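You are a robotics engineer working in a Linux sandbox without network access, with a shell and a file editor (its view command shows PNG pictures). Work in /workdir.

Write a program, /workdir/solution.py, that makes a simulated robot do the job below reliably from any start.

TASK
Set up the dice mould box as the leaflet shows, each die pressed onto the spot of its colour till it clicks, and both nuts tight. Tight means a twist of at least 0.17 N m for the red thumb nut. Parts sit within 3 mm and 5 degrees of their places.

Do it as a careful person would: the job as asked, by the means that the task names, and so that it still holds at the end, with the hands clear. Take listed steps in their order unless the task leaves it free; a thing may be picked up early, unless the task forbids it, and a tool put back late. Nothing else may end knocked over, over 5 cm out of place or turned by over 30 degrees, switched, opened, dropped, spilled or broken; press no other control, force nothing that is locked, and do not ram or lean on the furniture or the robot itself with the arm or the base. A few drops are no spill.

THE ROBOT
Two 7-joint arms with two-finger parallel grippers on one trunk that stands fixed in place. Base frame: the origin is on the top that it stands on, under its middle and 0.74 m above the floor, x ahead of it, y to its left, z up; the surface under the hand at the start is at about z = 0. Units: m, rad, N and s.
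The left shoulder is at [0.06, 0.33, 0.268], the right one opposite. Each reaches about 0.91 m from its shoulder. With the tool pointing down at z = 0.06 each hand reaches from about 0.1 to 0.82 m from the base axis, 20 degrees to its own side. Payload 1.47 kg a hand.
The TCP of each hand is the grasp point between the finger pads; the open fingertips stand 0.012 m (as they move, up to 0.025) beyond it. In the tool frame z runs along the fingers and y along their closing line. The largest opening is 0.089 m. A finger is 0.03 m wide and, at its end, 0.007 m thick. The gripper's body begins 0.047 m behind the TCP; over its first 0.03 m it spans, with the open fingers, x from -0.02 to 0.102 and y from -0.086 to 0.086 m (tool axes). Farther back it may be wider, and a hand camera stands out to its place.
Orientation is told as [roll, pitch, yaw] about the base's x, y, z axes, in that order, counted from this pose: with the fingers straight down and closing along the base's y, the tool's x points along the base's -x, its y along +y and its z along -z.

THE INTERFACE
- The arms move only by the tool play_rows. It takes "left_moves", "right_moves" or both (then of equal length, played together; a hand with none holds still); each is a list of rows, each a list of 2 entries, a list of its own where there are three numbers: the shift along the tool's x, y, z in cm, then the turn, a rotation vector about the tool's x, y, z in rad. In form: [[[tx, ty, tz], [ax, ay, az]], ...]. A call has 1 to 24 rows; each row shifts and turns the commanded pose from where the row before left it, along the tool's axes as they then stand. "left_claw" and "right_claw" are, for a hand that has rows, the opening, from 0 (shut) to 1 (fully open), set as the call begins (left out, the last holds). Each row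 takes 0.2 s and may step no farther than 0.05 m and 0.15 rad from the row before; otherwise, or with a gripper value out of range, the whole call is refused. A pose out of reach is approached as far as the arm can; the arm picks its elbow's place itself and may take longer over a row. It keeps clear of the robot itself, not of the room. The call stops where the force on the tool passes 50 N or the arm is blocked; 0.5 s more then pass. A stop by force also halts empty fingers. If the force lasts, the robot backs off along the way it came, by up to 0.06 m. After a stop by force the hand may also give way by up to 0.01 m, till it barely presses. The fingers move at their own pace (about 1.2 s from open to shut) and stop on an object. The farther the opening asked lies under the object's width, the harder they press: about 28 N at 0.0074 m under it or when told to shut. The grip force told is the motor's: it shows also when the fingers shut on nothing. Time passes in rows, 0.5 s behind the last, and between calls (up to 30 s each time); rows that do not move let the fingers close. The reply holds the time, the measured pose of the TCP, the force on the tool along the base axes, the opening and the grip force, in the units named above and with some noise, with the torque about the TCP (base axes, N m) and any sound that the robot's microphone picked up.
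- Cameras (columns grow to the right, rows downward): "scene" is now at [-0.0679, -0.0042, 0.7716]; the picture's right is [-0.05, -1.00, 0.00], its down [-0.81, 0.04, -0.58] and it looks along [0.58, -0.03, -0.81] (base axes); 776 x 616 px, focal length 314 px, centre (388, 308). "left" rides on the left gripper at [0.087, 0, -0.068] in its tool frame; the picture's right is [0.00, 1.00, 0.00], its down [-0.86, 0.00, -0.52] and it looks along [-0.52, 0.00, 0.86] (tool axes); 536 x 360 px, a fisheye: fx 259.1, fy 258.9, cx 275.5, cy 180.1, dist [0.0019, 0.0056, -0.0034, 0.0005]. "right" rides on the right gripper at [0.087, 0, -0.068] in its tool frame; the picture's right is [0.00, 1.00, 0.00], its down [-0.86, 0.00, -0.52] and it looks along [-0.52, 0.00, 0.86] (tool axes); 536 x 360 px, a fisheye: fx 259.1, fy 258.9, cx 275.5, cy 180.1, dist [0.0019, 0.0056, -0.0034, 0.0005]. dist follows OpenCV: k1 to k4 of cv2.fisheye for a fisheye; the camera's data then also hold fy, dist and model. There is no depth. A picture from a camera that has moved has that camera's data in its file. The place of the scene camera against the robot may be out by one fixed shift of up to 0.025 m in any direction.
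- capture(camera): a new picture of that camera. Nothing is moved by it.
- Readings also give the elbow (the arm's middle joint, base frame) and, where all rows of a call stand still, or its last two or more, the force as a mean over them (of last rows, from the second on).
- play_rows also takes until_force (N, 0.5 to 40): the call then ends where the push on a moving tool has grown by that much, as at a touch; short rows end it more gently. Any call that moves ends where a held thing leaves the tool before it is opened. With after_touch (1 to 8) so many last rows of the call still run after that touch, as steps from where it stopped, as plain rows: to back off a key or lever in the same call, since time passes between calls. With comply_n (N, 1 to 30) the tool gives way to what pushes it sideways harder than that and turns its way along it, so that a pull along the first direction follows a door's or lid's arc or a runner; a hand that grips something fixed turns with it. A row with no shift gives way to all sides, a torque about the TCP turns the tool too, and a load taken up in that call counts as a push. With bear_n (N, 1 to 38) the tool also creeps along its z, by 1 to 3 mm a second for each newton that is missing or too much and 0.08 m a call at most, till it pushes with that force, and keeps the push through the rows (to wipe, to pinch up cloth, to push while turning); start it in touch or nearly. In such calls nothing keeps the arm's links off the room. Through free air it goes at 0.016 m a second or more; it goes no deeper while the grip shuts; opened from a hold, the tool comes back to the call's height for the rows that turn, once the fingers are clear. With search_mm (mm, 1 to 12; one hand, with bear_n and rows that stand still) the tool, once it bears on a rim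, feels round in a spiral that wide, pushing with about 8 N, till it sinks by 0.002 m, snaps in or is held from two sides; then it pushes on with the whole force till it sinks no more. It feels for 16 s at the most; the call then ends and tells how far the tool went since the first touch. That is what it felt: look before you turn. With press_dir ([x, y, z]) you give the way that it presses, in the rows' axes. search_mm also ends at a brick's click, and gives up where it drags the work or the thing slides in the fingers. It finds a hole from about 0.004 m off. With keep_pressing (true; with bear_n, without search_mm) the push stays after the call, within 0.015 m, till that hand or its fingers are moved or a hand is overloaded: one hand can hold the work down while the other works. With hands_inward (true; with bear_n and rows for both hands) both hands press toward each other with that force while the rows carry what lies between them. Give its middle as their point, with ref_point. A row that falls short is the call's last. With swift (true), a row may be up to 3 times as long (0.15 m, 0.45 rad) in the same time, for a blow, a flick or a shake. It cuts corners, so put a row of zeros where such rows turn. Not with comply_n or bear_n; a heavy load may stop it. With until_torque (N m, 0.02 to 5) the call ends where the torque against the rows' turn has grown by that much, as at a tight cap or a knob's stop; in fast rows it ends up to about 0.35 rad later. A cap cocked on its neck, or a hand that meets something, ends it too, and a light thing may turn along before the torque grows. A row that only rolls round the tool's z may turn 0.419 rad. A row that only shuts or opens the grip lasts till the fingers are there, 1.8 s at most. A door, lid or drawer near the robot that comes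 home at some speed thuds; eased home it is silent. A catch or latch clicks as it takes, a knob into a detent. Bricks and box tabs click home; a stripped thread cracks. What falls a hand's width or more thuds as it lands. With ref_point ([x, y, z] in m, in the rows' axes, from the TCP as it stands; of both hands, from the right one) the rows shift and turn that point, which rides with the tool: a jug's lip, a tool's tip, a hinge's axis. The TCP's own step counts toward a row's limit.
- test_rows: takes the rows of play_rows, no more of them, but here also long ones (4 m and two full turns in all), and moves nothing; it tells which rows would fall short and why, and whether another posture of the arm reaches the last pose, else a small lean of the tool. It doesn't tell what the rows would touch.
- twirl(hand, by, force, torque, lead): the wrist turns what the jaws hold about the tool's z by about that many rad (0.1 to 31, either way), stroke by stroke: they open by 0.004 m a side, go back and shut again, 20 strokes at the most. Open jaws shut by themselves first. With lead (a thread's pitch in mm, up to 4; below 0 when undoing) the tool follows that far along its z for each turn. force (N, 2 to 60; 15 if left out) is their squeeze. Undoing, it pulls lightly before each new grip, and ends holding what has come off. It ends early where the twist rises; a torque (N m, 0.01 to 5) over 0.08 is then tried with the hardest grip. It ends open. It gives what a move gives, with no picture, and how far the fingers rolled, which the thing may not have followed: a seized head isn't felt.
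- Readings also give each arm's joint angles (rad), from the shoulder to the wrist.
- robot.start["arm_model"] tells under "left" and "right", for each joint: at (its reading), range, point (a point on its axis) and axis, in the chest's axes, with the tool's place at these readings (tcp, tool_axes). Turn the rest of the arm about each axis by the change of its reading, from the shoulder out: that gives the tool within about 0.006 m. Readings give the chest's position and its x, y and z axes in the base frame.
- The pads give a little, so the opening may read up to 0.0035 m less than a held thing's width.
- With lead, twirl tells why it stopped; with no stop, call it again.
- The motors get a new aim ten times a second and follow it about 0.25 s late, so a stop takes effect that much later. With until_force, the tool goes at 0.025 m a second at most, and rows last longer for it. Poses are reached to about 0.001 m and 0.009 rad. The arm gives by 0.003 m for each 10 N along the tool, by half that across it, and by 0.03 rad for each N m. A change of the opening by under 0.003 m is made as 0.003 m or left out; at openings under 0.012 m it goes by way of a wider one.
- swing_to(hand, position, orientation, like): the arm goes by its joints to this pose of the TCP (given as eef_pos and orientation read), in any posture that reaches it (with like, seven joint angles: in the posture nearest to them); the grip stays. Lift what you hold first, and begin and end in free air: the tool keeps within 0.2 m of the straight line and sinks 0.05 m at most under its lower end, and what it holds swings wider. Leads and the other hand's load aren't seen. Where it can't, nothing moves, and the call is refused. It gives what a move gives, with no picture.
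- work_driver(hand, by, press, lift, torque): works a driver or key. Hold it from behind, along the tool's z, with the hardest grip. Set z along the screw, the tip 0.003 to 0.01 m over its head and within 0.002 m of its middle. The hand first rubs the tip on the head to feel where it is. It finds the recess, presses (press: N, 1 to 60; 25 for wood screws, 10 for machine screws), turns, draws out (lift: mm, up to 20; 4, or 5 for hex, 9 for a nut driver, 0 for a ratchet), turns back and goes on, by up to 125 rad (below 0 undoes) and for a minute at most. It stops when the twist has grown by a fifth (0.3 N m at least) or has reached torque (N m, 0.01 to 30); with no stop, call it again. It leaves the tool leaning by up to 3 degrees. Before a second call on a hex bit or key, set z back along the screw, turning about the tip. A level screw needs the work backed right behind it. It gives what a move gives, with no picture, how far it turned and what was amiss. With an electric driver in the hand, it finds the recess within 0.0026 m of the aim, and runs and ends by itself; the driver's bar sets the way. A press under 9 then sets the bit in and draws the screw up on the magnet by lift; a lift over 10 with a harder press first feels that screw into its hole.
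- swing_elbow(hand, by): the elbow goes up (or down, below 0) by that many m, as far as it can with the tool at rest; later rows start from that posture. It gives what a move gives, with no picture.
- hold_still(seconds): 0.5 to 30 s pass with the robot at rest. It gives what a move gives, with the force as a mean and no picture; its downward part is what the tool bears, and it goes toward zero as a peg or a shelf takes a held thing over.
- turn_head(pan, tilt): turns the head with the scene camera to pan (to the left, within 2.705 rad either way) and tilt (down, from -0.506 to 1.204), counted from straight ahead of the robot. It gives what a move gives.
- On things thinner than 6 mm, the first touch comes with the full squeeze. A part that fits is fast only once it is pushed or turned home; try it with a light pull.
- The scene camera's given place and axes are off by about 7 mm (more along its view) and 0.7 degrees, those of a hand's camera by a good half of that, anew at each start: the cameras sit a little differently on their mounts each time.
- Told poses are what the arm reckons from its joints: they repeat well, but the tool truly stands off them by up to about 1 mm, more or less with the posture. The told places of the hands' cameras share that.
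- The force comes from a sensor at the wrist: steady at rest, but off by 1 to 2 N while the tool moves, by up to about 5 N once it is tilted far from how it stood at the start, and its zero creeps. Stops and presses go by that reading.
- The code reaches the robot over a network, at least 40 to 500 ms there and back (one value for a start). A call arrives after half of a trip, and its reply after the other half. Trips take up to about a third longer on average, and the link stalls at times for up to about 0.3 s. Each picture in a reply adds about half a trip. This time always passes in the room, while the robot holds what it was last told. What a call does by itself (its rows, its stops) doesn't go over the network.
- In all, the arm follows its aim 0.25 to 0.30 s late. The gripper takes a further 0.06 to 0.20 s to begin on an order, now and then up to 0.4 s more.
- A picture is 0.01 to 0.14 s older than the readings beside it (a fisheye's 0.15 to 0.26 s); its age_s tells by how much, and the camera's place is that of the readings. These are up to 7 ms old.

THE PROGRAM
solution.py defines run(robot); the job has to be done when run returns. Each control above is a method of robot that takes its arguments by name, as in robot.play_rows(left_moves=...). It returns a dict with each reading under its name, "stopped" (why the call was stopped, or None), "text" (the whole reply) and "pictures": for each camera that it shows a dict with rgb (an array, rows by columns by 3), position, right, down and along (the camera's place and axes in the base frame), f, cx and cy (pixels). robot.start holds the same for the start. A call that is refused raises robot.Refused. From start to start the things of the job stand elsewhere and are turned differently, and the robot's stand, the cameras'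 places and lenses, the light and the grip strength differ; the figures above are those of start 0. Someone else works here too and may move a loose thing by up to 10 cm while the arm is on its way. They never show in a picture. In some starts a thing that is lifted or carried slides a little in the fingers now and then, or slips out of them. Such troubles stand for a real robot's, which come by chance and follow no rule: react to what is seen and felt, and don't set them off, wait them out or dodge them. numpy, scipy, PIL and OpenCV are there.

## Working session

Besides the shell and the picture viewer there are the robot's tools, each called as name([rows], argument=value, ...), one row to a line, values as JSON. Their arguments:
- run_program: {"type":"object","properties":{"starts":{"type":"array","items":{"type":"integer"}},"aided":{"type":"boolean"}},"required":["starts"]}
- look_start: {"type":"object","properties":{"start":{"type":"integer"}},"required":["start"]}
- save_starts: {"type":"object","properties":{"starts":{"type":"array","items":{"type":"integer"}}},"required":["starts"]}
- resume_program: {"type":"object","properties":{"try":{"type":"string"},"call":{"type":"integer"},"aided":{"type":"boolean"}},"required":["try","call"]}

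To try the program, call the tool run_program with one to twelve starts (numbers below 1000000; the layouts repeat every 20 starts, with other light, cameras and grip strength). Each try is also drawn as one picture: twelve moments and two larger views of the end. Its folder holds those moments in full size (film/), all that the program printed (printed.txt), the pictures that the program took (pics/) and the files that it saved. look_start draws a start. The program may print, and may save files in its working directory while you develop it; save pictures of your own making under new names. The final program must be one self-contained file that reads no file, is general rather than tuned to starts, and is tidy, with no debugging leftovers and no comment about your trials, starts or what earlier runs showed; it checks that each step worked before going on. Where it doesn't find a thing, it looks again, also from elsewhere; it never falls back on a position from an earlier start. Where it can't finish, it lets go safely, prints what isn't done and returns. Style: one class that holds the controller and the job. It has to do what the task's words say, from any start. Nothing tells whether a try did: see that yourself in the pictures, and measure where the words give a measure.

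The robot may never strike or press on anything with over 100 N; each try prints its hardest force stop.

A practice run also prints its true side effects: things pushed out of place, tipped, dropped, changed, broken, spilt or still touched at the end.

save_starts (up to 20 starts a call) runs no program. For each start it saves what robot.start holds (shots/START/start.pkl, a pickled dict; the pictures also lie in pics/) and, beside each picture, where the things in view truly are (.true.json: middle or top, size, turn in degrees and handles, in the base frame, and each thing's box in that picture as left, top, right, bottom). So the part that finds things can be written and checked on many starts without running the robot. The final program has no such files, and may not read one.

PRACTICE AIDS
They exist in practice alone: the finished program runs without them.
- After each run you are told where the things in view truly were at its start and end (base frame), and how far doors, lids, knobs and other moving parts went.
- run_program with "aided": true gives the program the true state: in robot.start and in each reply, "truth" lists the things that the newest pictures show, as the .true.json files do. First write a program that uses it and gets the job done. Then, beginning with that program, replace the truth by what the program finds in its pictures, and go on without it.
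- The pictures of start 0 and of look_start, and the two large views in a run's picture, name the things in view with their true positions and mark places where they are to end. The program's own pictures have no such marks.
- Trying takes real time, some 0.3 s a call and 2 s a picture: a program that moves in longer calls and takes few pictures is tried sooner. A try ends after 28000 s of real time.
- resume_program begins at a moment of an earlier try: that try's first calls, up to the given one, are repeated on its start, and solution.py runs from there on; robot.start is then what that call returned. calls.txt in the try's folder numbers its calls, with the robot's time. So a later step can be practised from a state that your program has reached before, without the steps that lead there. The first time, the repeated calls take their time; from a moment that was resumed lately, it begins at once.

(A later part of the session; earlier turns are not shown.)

```bash
cd /workdir && cat dev/geo.py dev/parts.py; sed -n 232,243p dev/job.py
```

```text
"""Sets up the dice mould box: seven dice, four posts, four walls, the clamp frame and two nuts.

Everything is found with the hand cameras, which are first calibrated on the base's coloured spots.
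Parts that lie on their side are stood up by passing them from one hand to the other.
"""
import itertools
import re
from types import SimpleNamespace as Bag

import cv2
import numpy as np
from scipy.spatial import ConvexHull
from scipy.spatial.transform import Rotation

MM = 1e-3
AHEAD, LEFT, UP = np.eye(3)
DOWN = np.diag([-1.0, 1.0, -1.0])
HANDS = ("left", "right")
OTHER = {"left": "right", "right": "left"}
SIDE = {"left": 1, "right": -1}
FULL_OPEN = 0.089
WRIST = 0.247
ELBOW_ROOM = 0.62
CAMERA = np.array([0.087, 0, -0.068])
MAST = np.array([-0.025, 0, 0])
JOINT_GIVE, TOOL_GIVE = 1.05e-3, 0.16e-3
SPARE_ROUNDS = 40


# ---------------------------------------------------------------------- geometry

def turn(vec):
    """Rotation matrix of a rotation vector."""
    return cv2.Rodrigues(np.array(vec, float))[0]


def turn_vec(rot):
    return Rotation.from_matrix(rot).as_rotvec()


def pose(pos=(0, 0, 0), rot=None):
    out = np.eye(4)
    out[:3, 3] = pos
    if rot is not None:
        out[:3, :3] = rot
    return out


def flat_pose(x, y, yaw, z=0.0):
    return pose((x, y, z), turn(UP * yaw))


def tool_down(pos, yaw):
    return pose(pos, turn(UP * yaw) @ DOWN)


def raised(at, by):
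    return pose(UP * by) @ at


def backed(tool, by):
    return tool @ pose(-UP * by)


def turned_about(point, rot):
    return pose(point - rot @ point, rot)


def inv(at):
    return pose(-at[:3, :3].T @ at[:3, 3], at[:3, :3].T)


def carry(at, points):
    return np.asarray(points, float) @ at[:3, :3].T + at[:3, 3]


def apart(a, b):
    """Distance and angle between two poses."""
    return norm(a[:3, 3] - b[:3, 3]), norm(turn_vec(a[:3, :3].T @ b[:3, :3]))


def wrap(angle):
    return (angle + np.pi) % (2 * np.pi) - np.pi


def heading(vec):
    return np.arctan2(vec[1], vec[0])


def norm(vec):
    return np.linalg.norm(vec, axis=-1)


def unit(vec):
    return vec / max(norm(vec), 1e-9)


def eased(count):
    share = np.arange(1, count + 1) / count
    return 0.5 * share + 0.5 * share ** 2 * (3 - 2 * share)


def ring(radius, z, count=24, phase=0.0):
    a = phase + 2 * np.pi * np.arange(count) / count
    return np.c_[radius * np.cos(a), radius * np.sin(a), np.full(count, z)]


def grid(xs, ys, zs):
    return np.array(list(itertools.product(xs, ys, zs)), float)


def box(x0, x1, y0, y1, z0, z1):
    return grid((x0, x1), (y0, y1), (z0, z1))


def box_gap(boxes, points):
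    """Least distance from some boxes to some points, up to 0.04 m; below zero inside a box."""
    low, high = boxes[:, 0::2], boxes[:, 1::2]
    points = points[((points > low.min(0) - 0.04) & (points < high.max(0) + 0.04)).all(1)][:, None]
    out = np.maximum(low - points, points - high)
    return (norm(out.clip(0)) + out.max(-1).clip(None, 0)).min(initial=0.04)


# ---------------------------------------------------------------------- the parts (sizes in mm)

def solid(colour, *pieces, step=5, spacing=2, shade=-np.inf):
    """A shape made of convex pieces given by their corners, with a cloud of points on its skin.

    step: the cloud's mesh. spacing: how many pixels apart its outline is probed in a picture.
    shade: the height under which its outline is not trusted, since a side in shade loses its colour."""
    skins, hulls = [], [ConvexHull(piece, qhull_options="QJ") for piece in pieces]
    for piece, hull in zip(pieces, hulls):
        skin = []
        for a, b, c in piece[hull.simplices]:
            n = int(2 * max(norm(a - b), norm(b - c), norm(c - a)) / step) + 1
            shares = np.argwhere(np.add.outer(np.arange(n + 1), np.arange(n + 1)) <= n) / n
            skin.append(a + shares @ [b - a, c - a])
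        skin = np.vstack(skin)
        skin = skin[np.argsort(-norm((skin - piece.mean(0)) / (np.ptp(piece, axis=0) + 0.1)))]
        skins.append(skin[np.unique(np.round(skin / step), axis=0, return_index=True)[1]])
    skins = [np.vstack(pair) for pair in zip(pieces, skins)]

    def ranges(groups):
        ends = np.cumsum([0] + [len(group) for group in groups])
        return [np.arange(a, b) for a, b in zip(ends[:-1], ends[1:])]

    return Bag(colour=colour, points=np.vstack(pieces) * MM, pieces=ranges(pieces), spacing=spacing, shade=shade * MM,
               cloud=np.vstack(skins) * MM, patches=ranges(skins), faces=[hull.equations for hull in hulls])


def finger_tip(opening):
    """How far the fingertips stand beyond the TCP."""
    return 25.4 * MM - 13.4 * MM * (opening / FULL_OPEN) ** 3


def gripper_boxes(opening):
    """The hand as boxes (x0, x1, y0, y1, z0, z1) in the tool's axes; the first four are the fingers."""
    half, tip = opening / 2 / MM, finger_tip(opening) / MM
    sides = [(-16, 16, half, half + 7, tip - 42, tip), (-8.5, 8.5, half, half + 12.5, tip - 42, tip - 11),
             (-17, 17, half, half + 20, tip - 54, tip - 40), (-17, 17, 0, max(half + 29, 50), -60, tip - 54)]
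    sides = [b for x0, x1, y0, y1, *z in sides for b in ((x0, x1, y0, y1, *z), (x0, x1, -y1, -y0, *z))]
    body = [(-24, 24, -56, 56, -62, -44), (-39, 39, -56, 56, -150, -58), (30, 113, -17, 17, -115, -64),
            (-61, -30, -15, 15, -136, -82), (-48, 48, -48, 48, -290, -150)]
    return np.array(sides + body) * MM


def resting(shape, rot, period, spread=(5, 5, 0.3, 0, 0, 0.3), floor=0.0, look=None):
    """A way of lying on the table: its pose over the origin, how firm it is and the outline to look for."""
    points = shape.points @ rot.T
    middle = (points.min(0) + points.max(0)) / 2
    return Bag(pose=pose([-middle[0], -middle[1], floor - points[:, 2].min()], rot), look=look or shape, spread=spread,
               yaws=np.arange(0, period, min(0.26, CELL / norm(shape.points[:, :2]).max())))


def make_part(shape, spins, ends, width, tips, turns, rests, pinches, entry, offsets=((0, 0),), leans=(0,), crown=(0, 0)):
    """spins, ends: its symmetries. width, tips, turns, offsets, leans: its grips from above when upright.

    pinches: (point, closing line, width, extra cost) for other poses. entry: how deep it goes into its seat.
    crown: how far the fingers are apart to press on it, and how far under its top they then bear."""
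    middle = (shape.points.min(0) + shape.points.max(0)) / 2 * UP
    flips = [np.eye(4), turned_about(middle, turn(AHEAD * np.pi))][:ends]
    grips = [tool_down([x * MM, y * MM, tips * MM + finger_tip(width * MM)], np.radians(yaw))
             @ turned_about(UP * 0.017, turn(LEFT * lean)) for lean in leans for x, y in offsets for yaw in turns]
    return Bag(shape=shape, middle=middle, flips=flips, spins=[flat_pose(0, 0, 2 * np.pi * k / spins) for k in range(spins)],
               width=width * MM, grips=grips, rests=rests, entry=entry * MM, crown=(crown[0] * MM, 2 * middle[2] - crown[1] * MM),
               pinches=[(np.array(p) * MM, across, w * MM, cost) for p, across, w, cost in pinches])


def make_die(colour, fold, height, rings, pinch, width):
    """A die on its foot. rings: (radius, share of the height, phase in degrees) of the head's corners."""
    head = [ring(r, 14.5 + share * height, fold, np.radians(phase)) for r, share, phase in rings]
    head = np.vstack(head + [[[0, 0, 14.5], [0, 0, 14.5 + height]]])
    shape = solid(colour, head, np.vstack([ring(8.7, 0), ring(8.7, 9), ring(2.9, 14, 8)]),
                  np.vstack([ring(2.9, 14, 8), ring(2.9, 17.5, 8)]))
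    rests = []
    for roll in np.arange(6) * np.pi / 3 / fold:
        corners = head[head[:, 2] > 15] @ turn(UP * roll).T
        rim = 9 if (corners[:, 0] < 8.7).all() else 0
        pitch = np.pi / 2 - np.arctan2(corners[:, 0] - 8.7, corners[:, 2] - rim).max()
        rests.append(resting(shape, turn(LEFT * pitch) @ turn(UP * roll), 2 * np.pi, (5, 5, 0.4, 0.15, 0.03, 0.3)))
    rests = [rests, [resting(shape, np.eye(3), 2 * np.pi / fold)]]
    flat_top = rings[-1][1] == 1
    if flat_top:
        rests.append([resting(shape, turn(AHEAD * np.pi), 2 * np.pi / fold)])
    waist = 14.5 + (height if flat_top else height / 2)
    turns = pinch + 90 + np.arange(0, 360, 180 / fold if fold % 2 else 360 / fold)
    pinches = [((0, 0, -1), None, 17.6, 0), ((0, 0, 9), None, 19, 7), ((0, 0, waist + 4), None, 21, 7)]
    radius, share, phase = rings[-1]
    slope = (1 - share) * height / ring(radius, 0, fold, np.radians(phase - pinch))[:, 0].max()
    return make_part(shape, 24, 1, width, waist - 7.5, turns, rests, pinches, 5, crown=(0, 0) if flat_top else (8, 4 * slope))


def make_wall(length):
    shape, over_rack = (solid("glass", box(-length / 2, length / 2, -2, 2, low, 50)) for low in (0, 9))
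    rests = [[resting(shape, np.eye(3), np.pi, (5, 5, 0.5, 0, 0, 0.1), 5 * MM, over_rack)],
             [resting(shape, turn(AHEAD * np.pi / 2), np.pi)]]
    pinches = [((x, 0, 25), UP, 50, 0) for x in (-39, 39)] + [((0, 0, 25), UP, 50, 7), ((0, 0, 25), LEFT, 4, 7)]
    return make_part(shape, 2, 2, 4, 35, (0, 180), rests, pinches, 50, leans=(0, 0.35, -0.35))


def make_post():
    shape = solid("black", box(-9.9, 9.9, -9.9, 9.9, 0, 56.6))
    rests = [[resting(shape, np.eye(3), np.pi / 2)], [resting(shape, turn(LEFT * np.pi / 2), np.pi)]]
    pinches = [((0, 0, z), across, 20.2, cost) for across in (AHEAD, LEFT)
               for z, cost in ((2, 0.3), (14, 0), (42.6, 0), (54.6, 0.3), (28.3, 7))]
    return make_part(shape, 4, 2, 20.2, 38, (0, 90, 180, 270), rests, pinches, 7)


def make_frame():
    ends = [np.vstack([box(s * 67, s * 86, -56, 56, 0, 10), box(s * 86, s * 116, -11, 11, 0, 10)]) for s in (1, -1)]
    shape = solid("teal", box(-86, 86, 37.5, 56, 0, 10), box(-86, 86, -56, -37.5, 0, 10), *ends, step=8)
    bars = [(0, 46.75), (0, -46.75)]
    return make_part(shape, 2, 2, 18.2, 1.5, (0, 180), [[resting(shape, np.eye(3), np.pi)]],
                     [((x, y, 5), across, w, 3) for x, y in bars for across, w in ((LEFT, 18.2), (UP, 10))], 24, bars)


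def make_nut():
    shape = solid("red", np.vstack([ring(12.5, 6), ring(12.5, 14)]), np.vstack([ring(6, 0, 12), ring(6, 6, 12)]))
    rests = [[resting(shape, turn(LEFT * np.radians(tilt)), period)] for tilt, period in ((0, 0.1), (90, 2 * np.pi), (180, 0.1))]
    pinches = [((0, 0, 10), None, 25.2, 4), ((0, 0, -4), None, 12, 0)]
    return make_part(shape, 12, 1, 25.2, 5, range(0, 360, 30), rests, pinches, 8, crown=(12, 0))


TEN_SIDED = (5, 23.0, [(11.4, 0.447, 0), (11.4, 0.553, 36)], 18, 21.7)
PARTS = {
    "frame": make_frame(), "long wall": make_wall(138), "short wall": make_wall(78),
    "post": make_post(), "nut": make_nut(),
    "red": make_die("red", 3, 16.7, [(11.6, 1, 0)], 0, 17.3),
    "orange": make_die("orange", 3, 27.4, [(12.85, 1 / 3, 0), (12.85, 2 / 3, 60)], 30, 22.6),
    "yellow": make_die("yellow", 4, 24.0, [(11.9, 0.5, 0)], 45, 17.0),
    "green": make_die("green", *TEN_SIDED),
    "pink": make_die("pink", *TEN_SIDED),
    "blue": make_die("blue", 3, 23.0, [(7.66, 0.127, 0), (10.83, 1 / 3, 37.8), (10.83, 1 / 3, -37.8),
                                       (10.83, 2 / 3, 22.2), (10.83, 2 / 3, 97.8), (7.66, 0.873, 60)], 30, 21.5),
    "purple": make_die("purple", 5, 25.0, [(11.0, 0.276, 0), (11.0, 0.724, 36)], 18, 21.3),
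}

# The mould base, in its own axes from the middle of its underside.
BASE_TOP = 14.1
SPOTS = {"green": (48, 18), "yellow": (16, 18), "orange": (-16, 18), "red": (-48, 18),
         "purple": (34, -16), "blue": (0, -16), "pink": (-34, -16)}
SPOT_SHAPES = {colour: solid(colour, ring(13, BASE_TOP, 32) + [x, y, 0]) for colour, (x, y) in SPOTS.items()}
PLATE = solid("white", box(-119.4, 119.4, -64.4, 64.4, 0.6, BASE_TOP - 0.2), step=8, spacing=4, shade=13)
RODS = solid("white", *[box(x - 3, x + 3, -3, 3, BASE_TOP, 88) for x in (-104, 104)])
RACK = solid("white", box(-135, 135, -45, 45, 0, 14), step=8, spacing=6)
SLOTS = {kind: [pose([x * MM, y * MM, 0]) for y in (28, -28)] for kind, x in (("long wall", -50), ("short wall", 85))}
THREAD_PITCH = 1.0
THREAD_LENGTH = 6.0
NUT_TORQUE, NUT_LEAST = 0.23, 0.195

# The leaflet on its stand, from the table under the middle of its lower edge, facing along x.
SHEET = pose([0, 0, 6], turn(LEFT * np.radians(-120)))
LEAFLET = solid("white", *[carry(SHEET, box(a, a + 99, b, b + 105, 0, 5)) for a in (0, 99, 198) for b in (-210, -105, 0, 105)],
                step=12, spacing=10)
STAND = solid("white", np.vstack([box(-200, 3, -213, 213, 0, 8), box(-152, -145, -213, 213, 264, 265)]), step=11)

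# The leaflet's steps; each seat is (part, x, y, z, yaw in degrees) on the base.
STEPS = [
    [(colour, *SPOTS[colour], BASE_TOP, 0) for colour in ("green", "yellow", "orange", "red")],
    [(colour, *SPOTS[colour], BASE_TOP, 0) for colour in ("purple", "blue", "pink")],
    [("post", x, y, 7.3, 0) for x in (75, -75) for y in (45, -45)],
    [("long wall", 0, y, 14, 0) for y in (45, -45)],
    [("short wall", x, 0, 14, 90) for x in (75, -75)],
    [("frame", 0, 0, 64, 0)],
    [("nut", x, 0, 80, 0) for x in (104, -104)],
]

# Where each hand waits and looks at the table from: distance and bearing from its shoulder, height and tilt.
PARK = (0.32, 40, 0.34)
STATIONS = [(0.42, 18, 0.32, 20), (0.5, -15, 0.32, 0), (0.44, -30, 0.32, 20), (0.3, -45, 0.33, 0), (0.32, 40, 0.33, 0)]
MORE_STATIONS = [(0.55, 12, 0.32, -10), (0.6, -20, 0.32, -15), (0.5, -42, 0.32, -10), (0.3, -10, 0.34, -15), (0.25, 35, 0.34, -15)]


            raise RuntimeError("there is no room to set a part down")
        spot = options[np.argmin(costs)][1]
        self.travel(hand, raised(spot @ over, 0.02))
        self.sink(hand, raised(spot @ over, -3 * MM), 2.5)
        at = self.tool(hand) @ load.hold
        self.let_go(hand, load.width + 12 * MM)
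        if tipped:
            return self.survey(load.kind)
        rests = min(part.rests, key=lambda rests: min(abs(rests[0].pose[2, 2] - (at @ flip)[2, 2]) for flip in part.flips))
        self.loose.append(Bag(kind=load.kind, pose=at, score=1, rests=rests, views=[]))

    def press(self, hand, most):
```

```bash
cd /workdir && cat dev/vis.py dev/dbg.py; cat tmp/lg.sh tmp/ev.sh tmp/sb.sh tmp/mk2.sh; ls; ls tries 2>/dev/null | tail
```

```text
# ---------------------------------------------------------------------- pictures

# Hue range in degrees of each colour, and the saturation or else the chroma that it has at least.
COLOURS = {
    "red": (-12, 10, 0.52, 0.3), "orange": (11, 30, 0.6, 0.36), "yellow": (36, 62, 0.6, 0.38),
    "green": (85, 158, 0.33, 0.2), "teal": (163, 205, 0.26, 0.16), "blue": (207, 243, 0.33, 0.2),
    "purple": (247, 295, 0.22, 0.2), "pink": (-50, -5, 0.2, 0.2), "table": (28, 56, 0.21, 1.0),
    "pale red": (-11, 10, 0.29, 0.3),
}
ALIKE = {"glass": ("teal", "green", "blue"), "teal": ("glass",), "red": ("pink",)}
WOOD = np.array([1.12, 1.0, 0.75])
CELL = 5 * MM
MAP_X, MAP_Y = np.arange(-0.15, 0.95, CELL), np.arange(-0.8, 0.85, CELL)


def project(cam, points):
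    q = (np.asarray(points, float) - cam.pose[:3, 3]) @ cam.pose[:3, :3]
    r = np.maximum(np.hypot(q[..., 0], q[..., 1]), 1e-9)
    angle = np.arctan2(r, q[..., 2])
    scale = angle * np.polyval(np.r_[cam.dist[::-1], 1], np.minimum(angle * angle, 2)) / r
    return q[..., :2] * scale[..., None] * cam.focal + cam.centre


def sample(image, pixels):
    pixels = np.atleast_2d(pixels).astype(np.float32)
    if pixels.ndim == 2:
        return sample(image, pixels[None])[0]
    return cv2.remap(image, pixels[..., 0], pixels[..., 1], cv2.INTER_LINEAR)


def colour_mask(cam, colour):
    """Pixels of a colour (1.0 or 0.0), worked out once a picture."""
    if colour not in cam.masks:
        rgb = cam.rgb * cam.gain
        hue, sat, val = np.moveaxis(cv2.cvtColor(rgb, cv2.COLOR_RGB2HSV), -1, 0)
        if colour == "black":
            mask = val < 0.21
        elif colour == "dark":
            mask = (val < 0.4) & (sat * val < 0.15)
        elif colour == "white":
            mask = (sat < 0.17) & (val > 0.3)
        elif colour == "glass":
            red, green, blue = np.moveaxis(cv2.blur(rgb, (3, 3)), -1, 0)
            mask = (green > 1.05 * red) & (blue > 0.95 * red) & (blue < 1.35 * green) & (val > 0.17)
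        else:
            low, high, least, chroma = COLOURS[colour]
            mask = ((hue - low) % 360 <= high - low) & ((sat > least) | (sat * val > chroma)) & (val > 0.1)
            if colour == "pink":
                mask &= (sat < 0.62) | (hue < 345)
            elif colour == "table":
                mask &= sat < 0.52
        cam.masks[colour] = mask
    return cam.masks[colour].astype(np.float32)


def paint(image, pixels, patches):
    for patch in patches:
        cv2.fillConvexPoly(image, cv2.convexHull(np.round(pixels[patch] * 8).astype(np.int32)), 1.0, shift=3)
    return image


def hiding(cam, things, margin=2):
    """The picture with some (shape, pose) pairs blanked out."""
    hidden = np.zeros_like(cam.clear)
    for shape, at in things:
        paint(hidden, project(cam, carry(at, shape.cloud)), shape.patches)
    hidden = cv2.dilate(hidden, np.ones((2 * margin + 1,) * 2, np.uint8))
    return Bag(**{**vars(cam), "clear": cam.clear * (1 - hidden)})


def slide(cam, shape, at, reach):
    """Slides a silhouette to where it covers its colour best; gives the score and the shift in space."""
    points = carry(at, shape.cloud)
    pixels = project(cam, points)
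    corner = np.floor(pixels.min(0)) - 5
    size = (np.ceil(pixels.max(0)) + 6 - corner).astype(int)
    inside = paint(np.zeros(size[::-1], np.float32), pixels - corner, shape.patches)
    band = cv2.dilate(inside, np.ones((7, 7), np.uint8)) - inside
    template = inside / max(inside.sum(), 1) - band / max(band.sum(), 1)
    move = np.float32([[1, 0, reach - corner[0]], [0, 1, reach - corner[1]]])
    window = cv2.warpAffine((colour_mask(cam, shape.colour) - 0.5) * cam.clear, move, size + 2 * reach)
    _, score, _, best = cv2.minMaxLoc(cv2.matchTemplate(window, template, cv2.TM_CCORR))
    probe = project(cam, points.mean(0) + [[0, 0, 0], [MM, 0, 0], [0, MM, 0]])
    return score, np.r_[np.linalg.lstsq((probe[1:] - probe[0]).T, np.array(best) - reach)[0] * MM, 0]


def outline(cam, points, shape):
    """Samples on the silhouette of a union of convex pieces, as (from, to, share) on its edges."""
    view = points - cam.pose[:3, 3]
    axis = unit(view.mean(0))
    side = unit(np.cross(cam.pose[:3, 1], axis))
    flat = view @ np.c_[side, np.cross(axis, side)] / np.maximum(view @ axis, 0.01)[:, None] * cam.focal[0]
    hulls = [p[cv2.convexHull(flat[p].astype(np.float32), returnPoints=False)[:, 0]] for p in shape.pieces]
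    found = []
    for k, hull in enumerate(hulls):
        after = np.roll(hull, -1)
        ends = np.r_[0, np.cumsum(norm(flat[after] - flat[hull]))]
        spacing = max(shape.spacing, ends[-1] / 600)
        along = np.arange(spacing / 2, ends[-1], spacing)
        edge = np.searchsorted(ends, along, side="right") - 1
        share = (along - ends[edge]) / np.diff(ends)[edge]
        a, b = hull[edge], after[edge]
        step = flat[b] - flat[a]
        at = flat[a] + share[:, None] * step + 1.5 * np.c_[step[:, 1], -step[:, 0]] / norm(step)[:, None]
        free = np.ones(len(at), bool)
        for other in hulls[:k] + hulls[k + 1:]:
            e = flat[np.roll(other, -1)] - flat[other]
            d = at[:, None] - flat[other]
            free &= ~(e[:, 0] * d[..., 1] - e[:, 1] * d[..., 0] > 0).all(1)
        found.append(np.c_[a, b, share][free])
    found = np.vstack(found)
    return found[:, 0].astype(int), found[:, 1].astype(int), found[:, 2:]


def find_edges(cam, mask, at, normal, reach):
    """How far along each normal the picture steps from the part to its background."""
    t = np.arange(-reach - 3, reach + 3.01, 0.5)
    line = at[:, None] + t[:, None] * normal[:, None]
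    total = np.cumsum(sample(mask, line), 1)
    drop = (2 * total[:, 6:-6] - total[:, 1:-11] - total[:, 11:-1]) / 5
    best = np.argmax(drop - 0.25 * abs(t[6:-6]) / reach, 1)
    rows = np.arange(len(at))
    rgb = sample(cam.rgb, line)[rows[:, None], best[:, None] + np.arange(2, 12)] * cam.gain
    inner, outer = rgb[:, :2].mean(1), rgb[:, -2:].mean(1)
    gap = inner - outer
    blend = np.einsum("ijk,ik->ij", rgb[:, 2:-2] - outer[:, None], gap) / (norm(gap)[:, None] ** 2 + 1e-6)
    return t[best + 4] - 0.25 + 0.5 * blend.clip(0, 1).sum(1), (drop[rows, best] > 0.55) & (norm(gap) > 0.06)


def match(cam, shape, at, reach):
    """Pairs a shape's silhouette with edges of the picture."""
    a, b, share = outline(cam, carry(at, shape.points), shape)
    along = shape.points[b] - shape.points[a]
    place = shape.points[a] + share * along
    pixels = project(cam, carry(at, place))
    step = project(cam, carry(at, place + 1e-3 * along)) - pixels
    normal = np.c_[step[:, 1], -step[:, 0]] / np.maximum(norm(step), 1e-12)[:, None]
    offset, good = find_edges(cam, colour_mask(cam, shape.colour), pixels, normal, reach)
    visible = (sample(cam.clear, pixels) > 0.99) & (place[:, 2] > shape.shade)
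    good &= visible
    return Bag(place=place[good], normal=normal[good], edge=(pixels + offset[:, None] * normal)[good],
               visible=int(visible.sum()), count=len(place))


def misfit(cam, at, pairs):
    return np.sum((project(cam, carry(at, pairs.place)) - pairs.edge) * pairs.normal, 1)


def settle(residual, x, spread, scale, rounds=2):
    """Robust least squares with a Gaussian prior about zero."""
    for _ in range(rounds):
        r = residual(x)
        jac = np.array([(residual(x + 1e-6 * e) - r) / 1e-6 for e in np.eye(len(x))]).T
        weight = 1 / (1 + (r / scale) ** 2) ** 2 / scale ** 2
        normal = jac.T @ (jac * weight[:, None]) + np.diag(spread ** -2.0)
        x = x - np.linalg.solve(normal, jac.T @ (weight * r) + x / spread ** 2)
    return x


def fit(cams, shapes, guess, spread, axes=None, reaches=(6, 3, 2)):
    """Fits a pose to silhouettes. spread: how far it may shift along (mm) and turn about (rad) the axes.

    The score is the share of the visible outline that agrees with the pictures."""
    axes = guess if axes is None else axes
    spread = np.maximum(np.array(spread, float) * [MM, MM, MM, 1, 1, 1], 1e-6)
    views = list(itertools.product(cams, shapes))

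    def place(x):
        return axes @ pose(x[:3], turn(x[3:])) @ inv(axes) @ guess

    def residual(x):
        at = place(x)
        return np.concatenate([misfit(cam, at, p) for (cam, _), p in zip(views, pairs)])

    x = np.zeros(6)
    for reach in reaches:
        pairs = [match(cam, shape, place(x), reach) for cam, shape in views]
        x = settle(residual, x, spread, reach / 3)
    visible, count = sum(p.visible for p in pairs), sum(p.count for p in pairs)
    agree = np.exp(-(residual(x) / 0.9) ** 2).sum()
    return Bag(x=x, pose=place(x), pairs=pairs, agree=agree, visible=visible, seen=visible / max(count, 1),
               score=agree / max(visible, 0.35 * count, 1))


def guess_anyhow(cams, shape, place):
    """Guesses at a shape that lies in any way near a place: many random poses climb into its colour."""
    rng, count = np.random.default_rng(0), 240
    middle, size = shape.points.mean(0), norm(shape.points - shape.points.mean(0)).max()
    points = np.vstack([rng.permutation(shape.points)[:50], rng.permutation(shape.cloud)[:50]]) - middle
    maps = []
    for cam in cams:
        mask = colour_mask(cam, shape.colour) * cam.clear
        other = cv2.erode((cam.clear > mask).astype(np.uint8), np.ones((2, 2), np.uint8))
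        outside, unsure = (cv2.distanceTransform(m, cv2.DIST_L2, 3).clip(0, 300) for m in (other, (1 - mask).astype(np.uint8)))
        maps.append(outside + 0.05 * unsure + 1.5 * (1 - mask))

    def cost(places, rots):
        at = places[:, None] + points @ rots.transpose(0, 2, 1)
        pixels = [project(cam, at).clip(0, np.array(cam.clear.shape[::-1]) - 1) for cam in cams]
        return sum(sample(m, p).mean(1) for m, p in zip(maps, pixels)) + (-at[..., 2].min(1)).clip(0) / MM

    places = place + rng.normal(0, 0.3 * size, (count, 3))
    rots = Rotation.from_quat(rng.normal(size=(count, 4))).as_matrix()
    costs = cost(places, rots)
    for step in np.geomspace(0.6, 0.03, 160):
        steps = step * rng.normal(size=(count, 6)) * rng.random((count, 1))
        moved, turned = places + 0.6 * size * steps[:, :3], Rotation.from_rotvec(steps[:, 3:]).as_matrix() @ rots
        new = cost(moved, turned)
        better = new < costs
        places[better], rots[better], costs[better] = moved[better], turned[better], new[better]
    return [pose(places[k] - rots[k] @ middle, rots[k]) for k in np.argsort(costs)[:60:2]]


def evidence(cams, colour, z):
    """Map of how surely the level z is filled by a colour, by the vote of all pictures that show it."""
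    yes, against, votes = 0, 0, 0
    for cam in cams:
        if z not in cam.levels:
            points = np.stack(np.broadcast_arrays(MAP_X[:, None], MAP_Y, z), -1)
            cam.levels[z] = np.round(project(cam, points)).astype(np.int16)
        x, y, height = cam.pose[:3, 3]
        weight = np.add.outer(np.float32((MAP_X - x) ** 2), np.float32((MAP_Y - y) ** 2 + (height - z) ** 2)) ** -1.5
        mask = colour_mask(cam, colour)
        layers = np.dstack([mask, (1 - mask) * (0.4 + 0.6 * colour_mask(cam, "table"))]) * cam.clear[..., None]
        hit, miss = np.moveaxis(cv2.remap(layers, cam.levels[z], None, cv2.INTER_NEAREST), -1, 0)
        yes, against, votes = yes + hit * weight, against + miss * weight, votes + hit
    return yes / (yes + against + 1e-3) * np.minimum(votes / 1.6, 1) ** 2


def find_pattern(level, probes, yaws, count=1):
    """Best places on the table for probes (colour, weight, points); level(colour, z) gives the maps."""
    pad = 70
    best, best_yaw = np.full((len(MAP_X), len(MAP_Y)), -9.0), np.zeros((len(MAP_X), len(MAP_Y)))
    layers = [(colour, round(z / 0.006) * 0.006) for colour, _, points in probes for z in points[:, 2]]
    maps = {layer: np.pad(level(*layer), pad) for layer in set(layers)}
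    weights = [weight / len(points) for _, weight, points in probes for _ in points]
    points = np.vstack([points for _, _, points in probes])
    for yaw in yaws:
        cells = np.round(points @ turn(UP * yaw).T / CELL).astype(int)[:, :2] + pad
        total = np.zeros(best.shape, np.float32)
        for layer, weight, (i, j) in zip(layers, weights, cells):
            total += weight * maps[layer][i:i + len(MAP_X), j:j + len(MAP_Y)]
        best_yaw[total > best] = yaw
        best = np.maximum(best, total)
    found = []
    for _ in range(count):
        i, j = np.unravel_index(best.argmax(), best.shape)
        found.append(Bag(score=best[i, j], pose=flat_pose(MAP_X[i], MAP_Y[j], best_yaw[i, j])))
        ends = carry(found[-1].pose, np.outer((-0.7, 0.7), AHEAD) * points[:, 0].max())
        ends = np.round((ends[:, :2] - [MAP_X[0], MAP_Y[0]]) / CELL).astype(int)[:, ::-1].tolist()
        cv2.line(best, *ends, -9, 7)
    return found




import pickle, sys, time, traceback
np.set_printoptions(precision=1, suppress=True, linewidth=200)
LOG = open("log.txt", "w")
SAVE = True
SPARE_ROUNDS = 20
def log(*a): print(*a, file=LOG, flush=True)
def xyz(T): return (T[:3, 3] * 1e3)
Plain = MouldBoxJob
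class MouldBoxJob(Plain):
    depth = 0; ncall = 0; npic = 0
    def t(s): return "%4d %6.1f" % (s.ncall, s.now["time_s"]) + "  " * s.depth
    def call(s, control, **k):
        stop = Plain.call(s, control, **k); s.ncall += 1
        if control == "hold_still" and "heard" not in s.now: return stop
        h = k.get("hand") or ("left" if "left_moves" in k else "right")
        o = {a: v for a, v in k.items() if not a.endswith(("_moves", "position", "orientation", "like", "hand"))}
        log(s.t(), ".", control[:5], h[0], len(k.get(h + "_moves", ())), " ".join("%s=%.2g" % (a[-5:], v) for a, v in o.items()), xyz(s.tool(h)), "F", s.force(h), "w%.1f" % (s.width(h) * 1e3),
            stop[:110], s.now.get("heard", ""), s.now.get("fingers rolled", ""), "q" + ",".join("%.1f" % v for v in s.joints(h)[:6]) if control == "swing_to" or "blocked" in stop or len(k.get(h + "_moves", ())) > 13 else "")
        return stop
    def verdict(s, hand, poses):
        s.ncall += 1; return Plain.verdict(s, hand, poses)
    def barred(s, hand, tool):
        r = Plain.barred(s, hand, tool)
        if r: log(s.t(), "barred", hand, xyz(tool), tool[:3, 2])
        return r
    def in_reach(s, hand, poses):
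        r = Plain.in_reach(s, hand, poses)
        if not r: log(s.t(), "test fails", hand, xyz(poses[-1]), "top %.2f" % max(p[2, 3] for p in poses))
        return r
    def look(s, hand):
        raw = {}
        robot = s.robot
        def capture(camera):
            raw.update(robot.capture(camera=camera)); return raw
        s.robot = Bag(capture=capture)
        s.robot.hold_still = robot.hold_still; s.robot.Refused = robot.Refused
        try: cam = Plain.look(s, hand)
        finally: s.robot = robot
        s.ncall += 1; s.npic += 1; cam.n = s.npic
        if SAVE:
            d = dict(raw["pictures"][hand]); d["rgb"] = cv2.imencode(".webp", d["rgb"], [cv2.IMWRITE_WEBP_QUALITY, 101])[1]
            now = {k: v for k, v in s.now.items() if k not in ("pictures", "text")}
            def plain(t): return Bag(**{k: v for k, v in vars(t).items() if k not in ("rests", "views")}, ri=next((i for i, r in enumerate(PARTS[t.kind].rests) if r is t.rests), None))
            state = dict(arms=s.arms, steps=s.steps, base=s.base, leaflet=s.leaflet, rack=s.rack, loose=[plain(t) for t in s.loose])
            with open("views%d.pkl" % (s.npic // 60), "ab") as f: pickle.dump((s.npic, hand, d, now, state, raw.get("truth")), f)
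        s.truth = raw.get("truth")
        log(s.t(), "pic", s.npic, hand)
        return cam
    def true_in(s, kind, near):
        T = [np.array(t["centre"]) for t in getattr(s, "truth", None) or () if all(w in t["name"] for w in kind.split()) and "centre" in t]
        return (min(T, key=lambda p: norm(p - near)) - near) * 1e3 if T else ""
    def take_stock(s, cams):
        r = Plain.take_stock(s, cams)
        log(s.t(), "stock", " | ".join("%s %s %.2f z%.1f" % (t.kind, (carry(t.pose, PARTS[t.kind].middle) * 1e3).round().astype(int), t.score, t.pose[2, 2]) for t in s.loose)); return r
    def inspect(s, hand, thing):
        p = carry(thing.pose, PARTS[thing.kind].middle)
        try: Plain.inspect(s, hand, thing)
        finally:
            q = carry(thing.pose, PARTS[thing.kind].middle); log(s.t(), "inspect", thing.kind, "%.2f" % thing.score, (q - p) * 1e3, "truth", s.true_in(thing.kind, q))
    def fit_resting(s, cams, kind, rests, near, yaws, reach, count):
        f = Plain.fit_resting(s, cams, kind, rests, near, yaws, reach, count)
        if reach == 3: log(s.t(), "on spot", kind, "%.2f" % f.score, xyz(f.pose) - xyz(near), "truth", s.true_in(kind, carry(f.pose, PARTS[kind].middle)))
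        return f
    def refit_load(s, hand, cams):
        f = Plain.refit_load(s, hand, cams); l = s.arms[hand].load
        log(s.t(), "load", l.kind, len(cams), f, "|".join("%.2f %s" % (g.score, g.x * 1e3) for g in LAST[-(3 if cams[1:] or l.kind == "frame" else 1):]), "truth", s.true_in(l.kind, carry(s.tool(hand) @ l.hold, PARTS[l.kind].middle))); return f
    def refit_base(s, cams, spread=2.0):
        b = s.base; r = Plain.refit_base(s, cams, spread)
        log(s.t(), "base", r, "%.2f" % LAST[-1].score, xyz(s.base) - xyz(b), "%.1f" % (wrap(heading(s.base[:3, 0]) - heading(b[:3, 0])) * 1e3)); return r
    def side_view(s, hand):
        t = time.process_time(); r = Plain.side_view(s, hand); log(s.t(), "side", len(r), "base %.2f" % LAST[-1].score, LAST[-1].x * 1e3, "cpu %.1f" % (time.process_time() - t)); return r
    def calibrate(s, hand, far):
        r = Plain.calibrate(s, hand, far); log(s.t(), "eye", hand, len(r), s.arms[hand].eye * 1e3, xyz(s.base), np.degrees(heading(s.base[:3, 0]))); return r
    def choose(s, *a):
        w = Plain.choose(s, *a); log(s.t(), "choose", w.kind, w.hand, w.ready, "%.1f" % w.cost, xyz(w.tool), "open %.0f" % (w.opening * 1e3)); return w
    def plan_meeting(s, giver):
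        t = time.process_time(); m = Plain.plan_meeting(s, giver); log(s.t(), "meeting", m and ("%.1f" % m.cost, xyz(m.offer), m.offer[:3, 2]), "cpu %.1f" % (time.process_time() - t)); return m
def traced(name):
    def method(s, *a, **k):
        log(s.t(), name, *[x if isinstance(x, (str, int, float)) else getattr(x, "kind", "") for x in a]); s.depth += 1
        try:
            r = getattr(Plain, name)(s, *a, **k)
            if r is not None: log(s.t(), name, "->", r)
            return r
        except RuntimeError as e:
            log(s.t(), "!!", name, e); raise
        finally: s.depth -= 1
    setattr(MouldBoxJob, name, method)
for name in "fill put_in hand_over set_down survey lower_in slot_in press feel_top turn_nut free_hands get_ready hunt probe die_is_on".split(): traced(name)
LAST = [None]; plain_fit = fit
def fit(*a, **k):
    LAST.append(plain_fit(*a, **k)); del LAST[:-4]; return LAST[-1]
def run(robot):
    job = MouldBoxJob(robot)
    try: job.work()
    except Exception:
        log(traceback.format_exc()); print(traceback.format_exc()[-600:])
    import resource
    print("t=%.0f calls=%d pics=%d cpu=%.0f mem=%.0f" % (job.now["time_s"], job.ncall, job.npic, time.process_time(), resource.getrusage(resource.RUSAGE_SELF).ru_maxrss / 1e3))
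# usage: lg.sh run from to   (call numbers)
grep -v 'pic ' /workdir/runs/$1/log.txt | awk -v a=$2 -v b=$3 '$1>=a && $1<=b' | sed 's/play_ //; s/(.* hand): the force on the tool changed.* row.s line[^ ]*/TOUCH/; s/the force on the tool changed by as much as was asked; the commanded pose now.\{0,12\}/TOUCH/; s/stopped in//; s/it sank and bears again, or is held from two sides/SANK/; s/  */ /g' | cut -c1-${4:-150}
# usage: ev.sh run [pattern]
grep -v ' \. \|pic \|stock' /workdir/runs/$1/log.txt | grep "${2:-.}" | sed 's/  */ /g' | cut -c1-130
# usage: sb.sh run pattern before after
n=$(grep "!! .*$2" /workdir/runs/$1/log.txt | head -1 | awk '{print $1}'); echo "== $1"; sh /workdir/tmp/lg.sh $1 $((n-${3:-10})) $((n+${4:-0})) ${5:-160}
# usage: mk2.sh drop starts...
d=$1; shift; export OMP_NUM_THREADS=1 OPENBLAS_NUM_THREADS=1
echo "$@" | tr ' ' '\n' | xargs -P2 -I{} sh -c "timeout 560 python /workdir/tmp/mock.py {} $d > /workdir/tmp/mo{}.txt 2>&1"
for s in "$@"; do uniq -c /workdir/tmp/mo$s.txt | tail -n 9 | cut -c1-160; done
__pycache__
dev
old
pics
runs
shots
solution.py
start0
tmp
```

```bash
cd /workdir && sh tmp/ev.sh 029_start46 "base \|put_in\|lower_in ->\|slot_in ->\|!!\|eye\|turn_nut\|probe" | head -120
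```

```text
 73 101.6 eye left 6 [ 4.3 -5.3 -1.8 -7. 1.1 3.1 -1.7] [499.2 -44.6 0. ] 89.54082670618413
 101 145.5 eye right 6 [-2.6 2.3 -0.6 -1.9 10. 0.6 -2.5] [498.9 -43.4 0. ] 89.8393608245053
 104 155.2 base True 0.80 [ 0.1 -0.4 0. ] -2.7
 131 209.4 put_in left green
 135 214.7 base True 0.96 [ 0.1 -0.7 0. ] -1.9
 140 241.4 lower_in -> True
 179 309.9 put_in left yellow
 183 316.3 base True 0.96 [-0.8 0.3 0. ] 2.6
 190 338.6 lower_in -> True
 230 413.0 put_in left orange
 234 418.8 base True 0.94 [-1.2 1.3 0. ] 1.0
 240 462.8 lower_in -> False
 243 465.9 base True 0.95 [-2.4 2.2 0. ] -11.6
 251 492.7 side 1 base 0.93 [ 1.1 0.4 -0.9 1.6 1.2 1.5] cpu 4.6
 256 514.4 lower_in -> True
 309 607.7 put_in left red
 313 614.5 base True 0.94 [-6.5 -1.7 -0. ] -11.2
 318 628.0 lower_in -> True
 357 695.1 put_in left purple
 361 700.2 base True 0.92 [-0.4 0.3 0. ] -1.3
 365 709.2 lower_in -> True
 413 792.8 put_in right blue
 418 802.2 base True 0.89 [-0. 1. -0.] 5.5
 421 810.7 lower_in -> True
 467 886.5 put_in left pink
 471 892.0 base True 0.88 [ 0.3 -1.1 0. ] -4.3
 474 899.6 lower_in -> True
 491 924.4 put_in left post
 495 931.1 base True 0.85 [-0.7 0.1 0. ] -0.5
 500 941.9 lower_in -> True
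 515 965.3 put_in left post
 519 969.9 base True 0.80 [0.1 0.4 0. ] -0.9
 524 983.0 lower_in -> True
 545 1017.7 put_in left post
 549 1025.3 base True 0.63 [ 0.8 -0.3 0. ] -2.9
 553 1033.9 lower_in -> True
 568 1059.9 put_in left post
 572 1066.5 base True 0.68 [-0.6 0.1 0. ] 1.2
 576 1079.2 lower_in -> True
 601 1118.2 put_in left long wall
 605 1124.2 base True 0.93 [-0.1 -0.3 0. ] 4.4
 613 1146.0 side 1 base 0.26 [ 1.2 -0.5 0. -0.1 0.1 0.1] cpu 0.8
 618 1158.1 slot_in -> True
 637 1187.3 put_in left long wall
 641 1193.5 base True 0.94 [0.3 0.5 0. ] -0.9
 649 1212.5 side 1 base 0.40 [ 0.5 0.5 -0.5 0.1 0.9 1.3] cpu 0.7
 654 1225.2 slot_in -> True
 673 1254.0 put_in left short wall
 677 1261.2 base True 0.70 [-0.6 -0.2 0. ] -0.5
 683 1272.0 side 1 base 0.54 [ 0.3 0. -0.2 0.1 -0.5 1.8] cpu 0.7
 687 1283.1 slot_in -> True
 706 1314.3 put_in left short wall
 710 1321.6 base True 0.69 [ 0.6 -0.1 0. ] -0.6
 716 1332.0 side 1 base 0.20 [-0. 0.2 -0.6 -0. 0.1 1. ] cpu 0.8
 721 1344.5 slot_in -> True
 740 1379.2 put_in right frame
 745 1390.3 base True 0.29 [-0.5 1.5 -0. ] 7.3
 749 1400.1 lower_in -> True
 767 1431.7 put_in left nut
 771 1438.3 base True 0.73 [-0.3 -0.6 -0. ] -4.9
 778 1458.2 lower_in -> True
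 793 1481.4 put_in left nut
 797 1487.9 base True 0.77 [-2.5 0.8 0. ] 25.2
 803 1512.2 lower_in -> True
 809 1523.0 turn_nut nut 5.0
 820 1652.7 turn_nut -> (5.000011692174985, False)
 820 1652.7 turn_nut nut 9
 829 1671.7 !! turn_nut a nut is not on its rod
 878 1737.5 base True 0.76 [-5.7 1.9 0. ] -24.2
 956 1871.0 base True 0.80 [-0.9 -5.9 0. ] -7.3
 987 1943.9 put_in right nut
 991 1950.5 base True 0.63 [ 0.2 0.5 -0. ] -3.4
 996 1966.3 lower_in -> True
1002 1977.2 turn_nut nut 9
1014 2155.3 turn_nut -> (6.3028540563252395, True)
1014 2155.3 turn_nut nut 9
1027 2226.2 turn_nut -> (0.9832592384217295, True)
1027 2226.2 turn_nut nut 9
1041 2260.8 turn_nut -> (0.027852115041081683, True)
```

```bash
cd /workdir && for d in runs/02[6-9]_*; do [ -f $d/log.txt ] && echo "$d searches: $(grep -c 'ch_mm' $d/log.txt)  $(grep -h 'Setback' $d/printed.txt | wc -l) setbacks; $(tail -1 $d/printed.txt)"; done; ls runs/029_start46
```

```text
runs/026_start21 searches: 5  2 setbacks; t=1907 calls=1037 pics=118 cpu=63 mem=551
runs/026_start22 searches: 6  7 setbacks; t=2315 calls=1309 pics=159 cpu=98 mem=552
runs/026_start23 searches: 4  13 setbacks; t=1361 calls=828 pics=86 cpu=68 mem=550
runs/026_start25 searches: 4  1 setbacks; t=1813 calls=831 pics=98 cpu=50 mem=551
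runs/026_start27 searches: 6  12 setbacks; t=3254 calls=2101 pics=357 cpu=203 mem=554
runs/026_start38 searches: 4  8 setbacks; t=1659 calls=944 pics=100 cpu=78 mem=556
runs/027_start30 searches: 7  4 setbacks; t=1806 calls=1048 pics=130 cpu=87 mem=550
runs/027_start32 searches: 6  0 setbacks; t=1692 calls=858 pics=89 cpu=63 mem=556
runs/027_start33 searches: 6  1 setbacks; t=1898 calls=873 pics=95 cpu=59 mem=553
runs/027_start35 searches: 6  0 setbacks; t=1889 calls=847 pics=87 cpu=68 mem=555
runs/027_start37 searches: 3  0 setbacks; t=1638 calls=834 pics=88 cpu=64 mem=551
runs/027_start39 searches: 3  6 setbacks; t=1650 calls=1243 pics=170 cpu=105 mem=550
runs/028_start20 searches: 0  0 setbacks; 
runs/028_start24 searches: 6  1 setbacks; t=1909 calls=914 pics=100 cpu=147 mem=514
runs/028_start26 searches: 0  0 setbacks; 
runs/028_start28 searches: 0  0 setbacks; 
runs/028_start29 searches: 7  1 setbacks; t=1856 calls=898 pics=96 cpu=157 mem=537
runs/028_start31 searches: 3  7 setbacks; t=1892 calls=1007 pics=129 cpu=174 mem=513
runs/028_start34 searches: 0  0 setbacks; 
runs/028_start36 searches: 0  0 setbacks; 
runs/028_start42 searches: 5  1 setbacks; t=2120 calls=929 pics=98 cpu=155 mem=515
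runs/028_start43 searches: 0  0 setbacks; 
runs/028_start58 searches: 0  0 setbacks; 
runs/028_start59 searches: 3  0 setbacks; t=1794 calls=897 pics=91 cpu=154 mem=518
runs/029_start40 searches: 5  5 setbacks; t=1890 calls=1025 pics=121 cpu=81 mem=381
runs/029_start46 searches: 13  1 setbacks; t=2269 calls=1046 pics=116 cpu=81 mem=377
runs/029_start48 searches: 3  1 setbacks; t=1595 calls=892 pics=97 cpu=62 mem=374
runs/029_start54 searches: 5  0 setbacks; t=1535 calls=830 pics=87 cpu=59 mem=376
runs/029_start56 searches: 3  1 setbacks; t=1766 calls=901 pics=99 cpu=70 mem=376
runs/029_start78 searches: 5  2 setbacks; t=1829 calls=1078 pics=114 cpu=83 mem=377
calls.txt
film
film.png
log.txt
pics
printed.txt
solution.py
views0.pkl
views1.pkl
```

```bash
cd /workdir && sh tmp/lg.sh 029_start46 131 145 190; sh tmp/lg.sh 029_start46 179 193 190;  sh tmp/lg.sh 029_start46 230 260 190; cat runs/029_start46/printed.txt | head -40
```

```text
 131 209.4 . r 13 [ 305.2 -535.4 340.4] F [ 0.3 -0.2 0. ] w29.4 
 131 209.4 put_in left green
 133 213.3 . l 11 [481.3 3.7 102.8] F [ 0. -0.4 0.1] w21.8 
 135 214.7 base True 0.96 [ 0.1 -0.7 0. ] -1.9
 135 214.7 load green 1 True 0.66 [-0.7 -0. 0. 4.3 -0.2 -8.4] truth [0.1 0.7 0.1]
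 135 214.7 lower_in left 0.005
 136 218.7 . l 11 force=5 [481.7 3.4 66.8] F [-0.1 -0.2 -0.2] w21.8 
 137 219.9 . l 1 [481.9 3.2 68.2] F [-0.1 0. -0.2] w21.8 
 138 222.1 . l 9 force=4 [482.6 3. 63.3] F [-0.2 -0.2 0.3] w21.8 row 6 (left hand): TOUCH
 139 239.6 . l 2 ear_n=8 ch_mm=3 [482.5 2.4 58.3] F [-1.6 0.9 7.5] w21.8 
 140 241.4 . l 2 force=5 [482.7 2.7 58.6] F [ 2. -2.5 1.9] w21.8 row 2 (left hand): TOUCH
 140 241.4 lower_in -> True
 140 241.4 press left 20
 141 242.8 . l 2 [481.2 3.4 58.1] F [ 3.4 -2.9 5.7] w21.8 
 142 244.1 . l 2 [481.3 3.5 58. ] F [ 3.7 -3.2 10.1] w21.8 
 143 245.6 . l 2 [481.3 3.5 57. ] F [ 3.8 -4. 14.7] w21.8 snap 
 144 247.2 . l 3 [480.8 3.8 56.8] F [ 4.2 -3.2 0.4] w21.8 
 145 249.4 . l 1 _claw=0.31 [480.8 3.8 56.7] F [ 0.2 -0.9 0.2] w28.2 
 179 309.9 . r 1 [ 305.4 -535.1 339.2] F [ 0.2 0.4 -0.3] w30.1 
 179 309.9 put_in left yellow
 181 314.9 . l 16 [481.2 -27.8 103.4] F [-0.5 -1. 0.3] w16.6 q0.9,0.4,-0.2,1.9,0.1,0.9
 183 316.3 base True 0.96 [-0.8 0.3 0. ] 2.6
 183 316.3 load yellow 1 True 0.60 [ 1.6 -0.1 0. -18.4 5.1 5.4] truth [ 0. 3.6 -2.4]
 183 316.3 lower_in left 0.005
 184 320.2 . l 11 force=5 [479.9 -25.9 67.6] F [-0.6 -0.5 0.1] w16.6 
 185 321.4 . l 1 [479.7 -27. 67.9] F [-0.1 -0.6 0. ] w16.6 
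 186 322.6 . l 1 [480.3 -25.9 68.2] F [-0.2 -0.3 0.4] w16.6 
 187 324.4 . l 9 force=4 [480.4 -26.3 67. ] F [-0.2 -0.5 0.4] w16.6 row 4 (left hand): TOUCH
 188 329.4 . l 2 ear_n=8 ch_mm=3 [479.5 -28.4 61.7] F [-0.9 0.3 6.9] w16.6 row 2 (left hand): SANK; the commanded pose is now th 
 189 330.9 . l 3 force=5 [479.7 -28.6 61.8] F [-0.3 -0.4 0.9] w16.6 row 3 (left hand): TOUCH
 190 338.6 . l 2 ear_n=8 ch_mm=3 [477. -25.9 62.2] F [-1.6 0.2 7.6] w16.6 row 2 (left hand): SANK; the commanded pose is now th 
 190 338.6 lower_in -> True
 190 338.6 press left 20
 191 340.0 . l 2 [476.9 -26.1 61.7] F [ 0.2 -0.3 7. ] w16.6 
 192 341.4 . l 2 [477. -26. 61.3] F [-0.4 -1.1 13. ] w16.6 
 193 342.8 . l 2 [477.2 -26.3 60.7] F [ 0.9 -1.8 17.9] w16.6 snap 
 230 413.0 . swing r 0 [ 305.3 -535.3 339.3] F [ 0.5 0.5 -0.2] w29.4 q-0.7,-0.5,-0.0,2.2,-0.0,1.5
 230 413.0 put_in left orange
 232 417.2 . l 13 [480.9 -60.4 105.1] F [-0.8 -0.6 0.2] w22.1 
 234 418.8 base True 0.94 [-1.2 1.3 0. ] 1.0
 234 418.8 load orange 1 True 0.80 [ 1.7 0.2 0. -16.5 -38.3 -9.9] truth [-0.6 4. -2.1]
 234 418.8 lower_in left 0.005
 235 422.9 . l 12 force=5 [478.5 -57.3 69.9] F [-0.5 -0.2 0.1] w22.1 
 236 424.1 . l 1 [478.4 -57.2 69.7] F [-0.5 -0.1 0.1] w22.1 
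 237 426.0 . l 9 force=4 [478.5 -57.5 67.6] F [-0.2 -1.8 0.3] w22.1 row 5 (left hand): TOUCH
 238 443.5 . l 2 ear_n=8 ch_mm=3 [477.9 -59.1 63.2] F [-0.9 -1.7 7.8] w22.1 
 239 445.2 . l 3 force=5 [477.3 -59.8 63.4] F [ 0.9 -0.4 1. ] w22.1 row 3 (left hand): TOUCH
 240 462.8 . l 2 ear_n=8 ch_mm=3 [478.8 -58.3 62.8] F [-0.7 -0.1 7.6] w22.1 
 240 462.8 lower_in -> False
 241 464.6 . l 4 [479.3 -53.2 99. ] F [-0.4 -0.6 0. ] w22.1 
 243 465.9 base True 0.95 [-2.4 2.2 0. ] -11.6
 243 465.9 load orange 1 True 0.83 [ -0.3 0.1 0. -6.2 -39.3 1.1] truth [-0.7 3.5 -1.9]
 245 475.5 . r 24 _claw=0.67 [ 288.9 -234.3 331.7] F [ 0. 0.8 -0.3] w59.5 q0.4,-1.1,0.1,2.6,-0.1,1.3
 246 479.0 . r 12 _claw=0.67 [ 283.9 -146.1 262.5] F [ 0.3 0.9 -0.4] w59.5 
 250 489.4 . r 24 [ 298.4 -406.6 336.2] F [ 0.3 0.4 -0.1] w59.5 q-0.3,-0.9,0.0,2.5,-0.1,1.5
 251 492.7 . r 12 [ 305.3 -535.5 340.1] F [ 0.5 0.7 -0.1] w59.5 
 251 492.7 side 1 base 0.93 [ 1.1 0.4 -0.9 1.6 1.2 1.5] cpu 4.6
 251 492.7 load orange 2 True 0.85 [-1. 0. 0.9 0.7 10.3 0.9]|0.83 [-1.2 -0. 1.1 -0.7 14.9 -0.7]|0.42 [ 4.8 0. -2.2 1.8 -237.8 9.5] truth [-0.4 2.7 -1. ]
 251 492.7 lower_in left 0.005
 252 495.6 . l 9 force=5 [475.4 -56.2 70.2] F [-0.4 -0.7 -0.1] w22.1 
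 253 496.7 . l 1 [476.5 -55.3 71.3] F [-0.3 -0.5 -0.1] w22.1 
 254 498.9 . l 9 force=4 [476.4 -55.6 67.1] F [-0.6 -1. -0.1] w22.1 row 6 (left hand): TOUCH
 255 512.8 . l 2 ear_n=8 ch_mm=3 [469.1 -58.8 62.5] F [-1.4 -0. 7.1] w22.1 
 256 514.4 . l 2 force=5 [469.3 -58.6 62.7] F [-0.7 -0.4 1.7] w22.1 row 2 (left hand): TOUCH
 256 514.4 lower_in -> True
 256 514.4 press left 20
 257 515.7 . l 2 [469.2 -58.7 62.5] F [ 0. -1.2 7. ] w22.1 
 258 517.1 . l 2 [469.2 -58.5 62.4] F [-0.2 -1. 12.1] w22.1 
 259 518.4 . l 2 [469.2 -58.7 62.3] F [-0.1 -0.5 18.8] w22.1 
 260 519.8 . l 2 [469.1 -58.6 62.2] F [ 0. -0.9 21.2] w22.1 
Setback: a nut is not on its rod
Done.
t=2269 calls=1046 pics=116 cpu=81 mem=377
```

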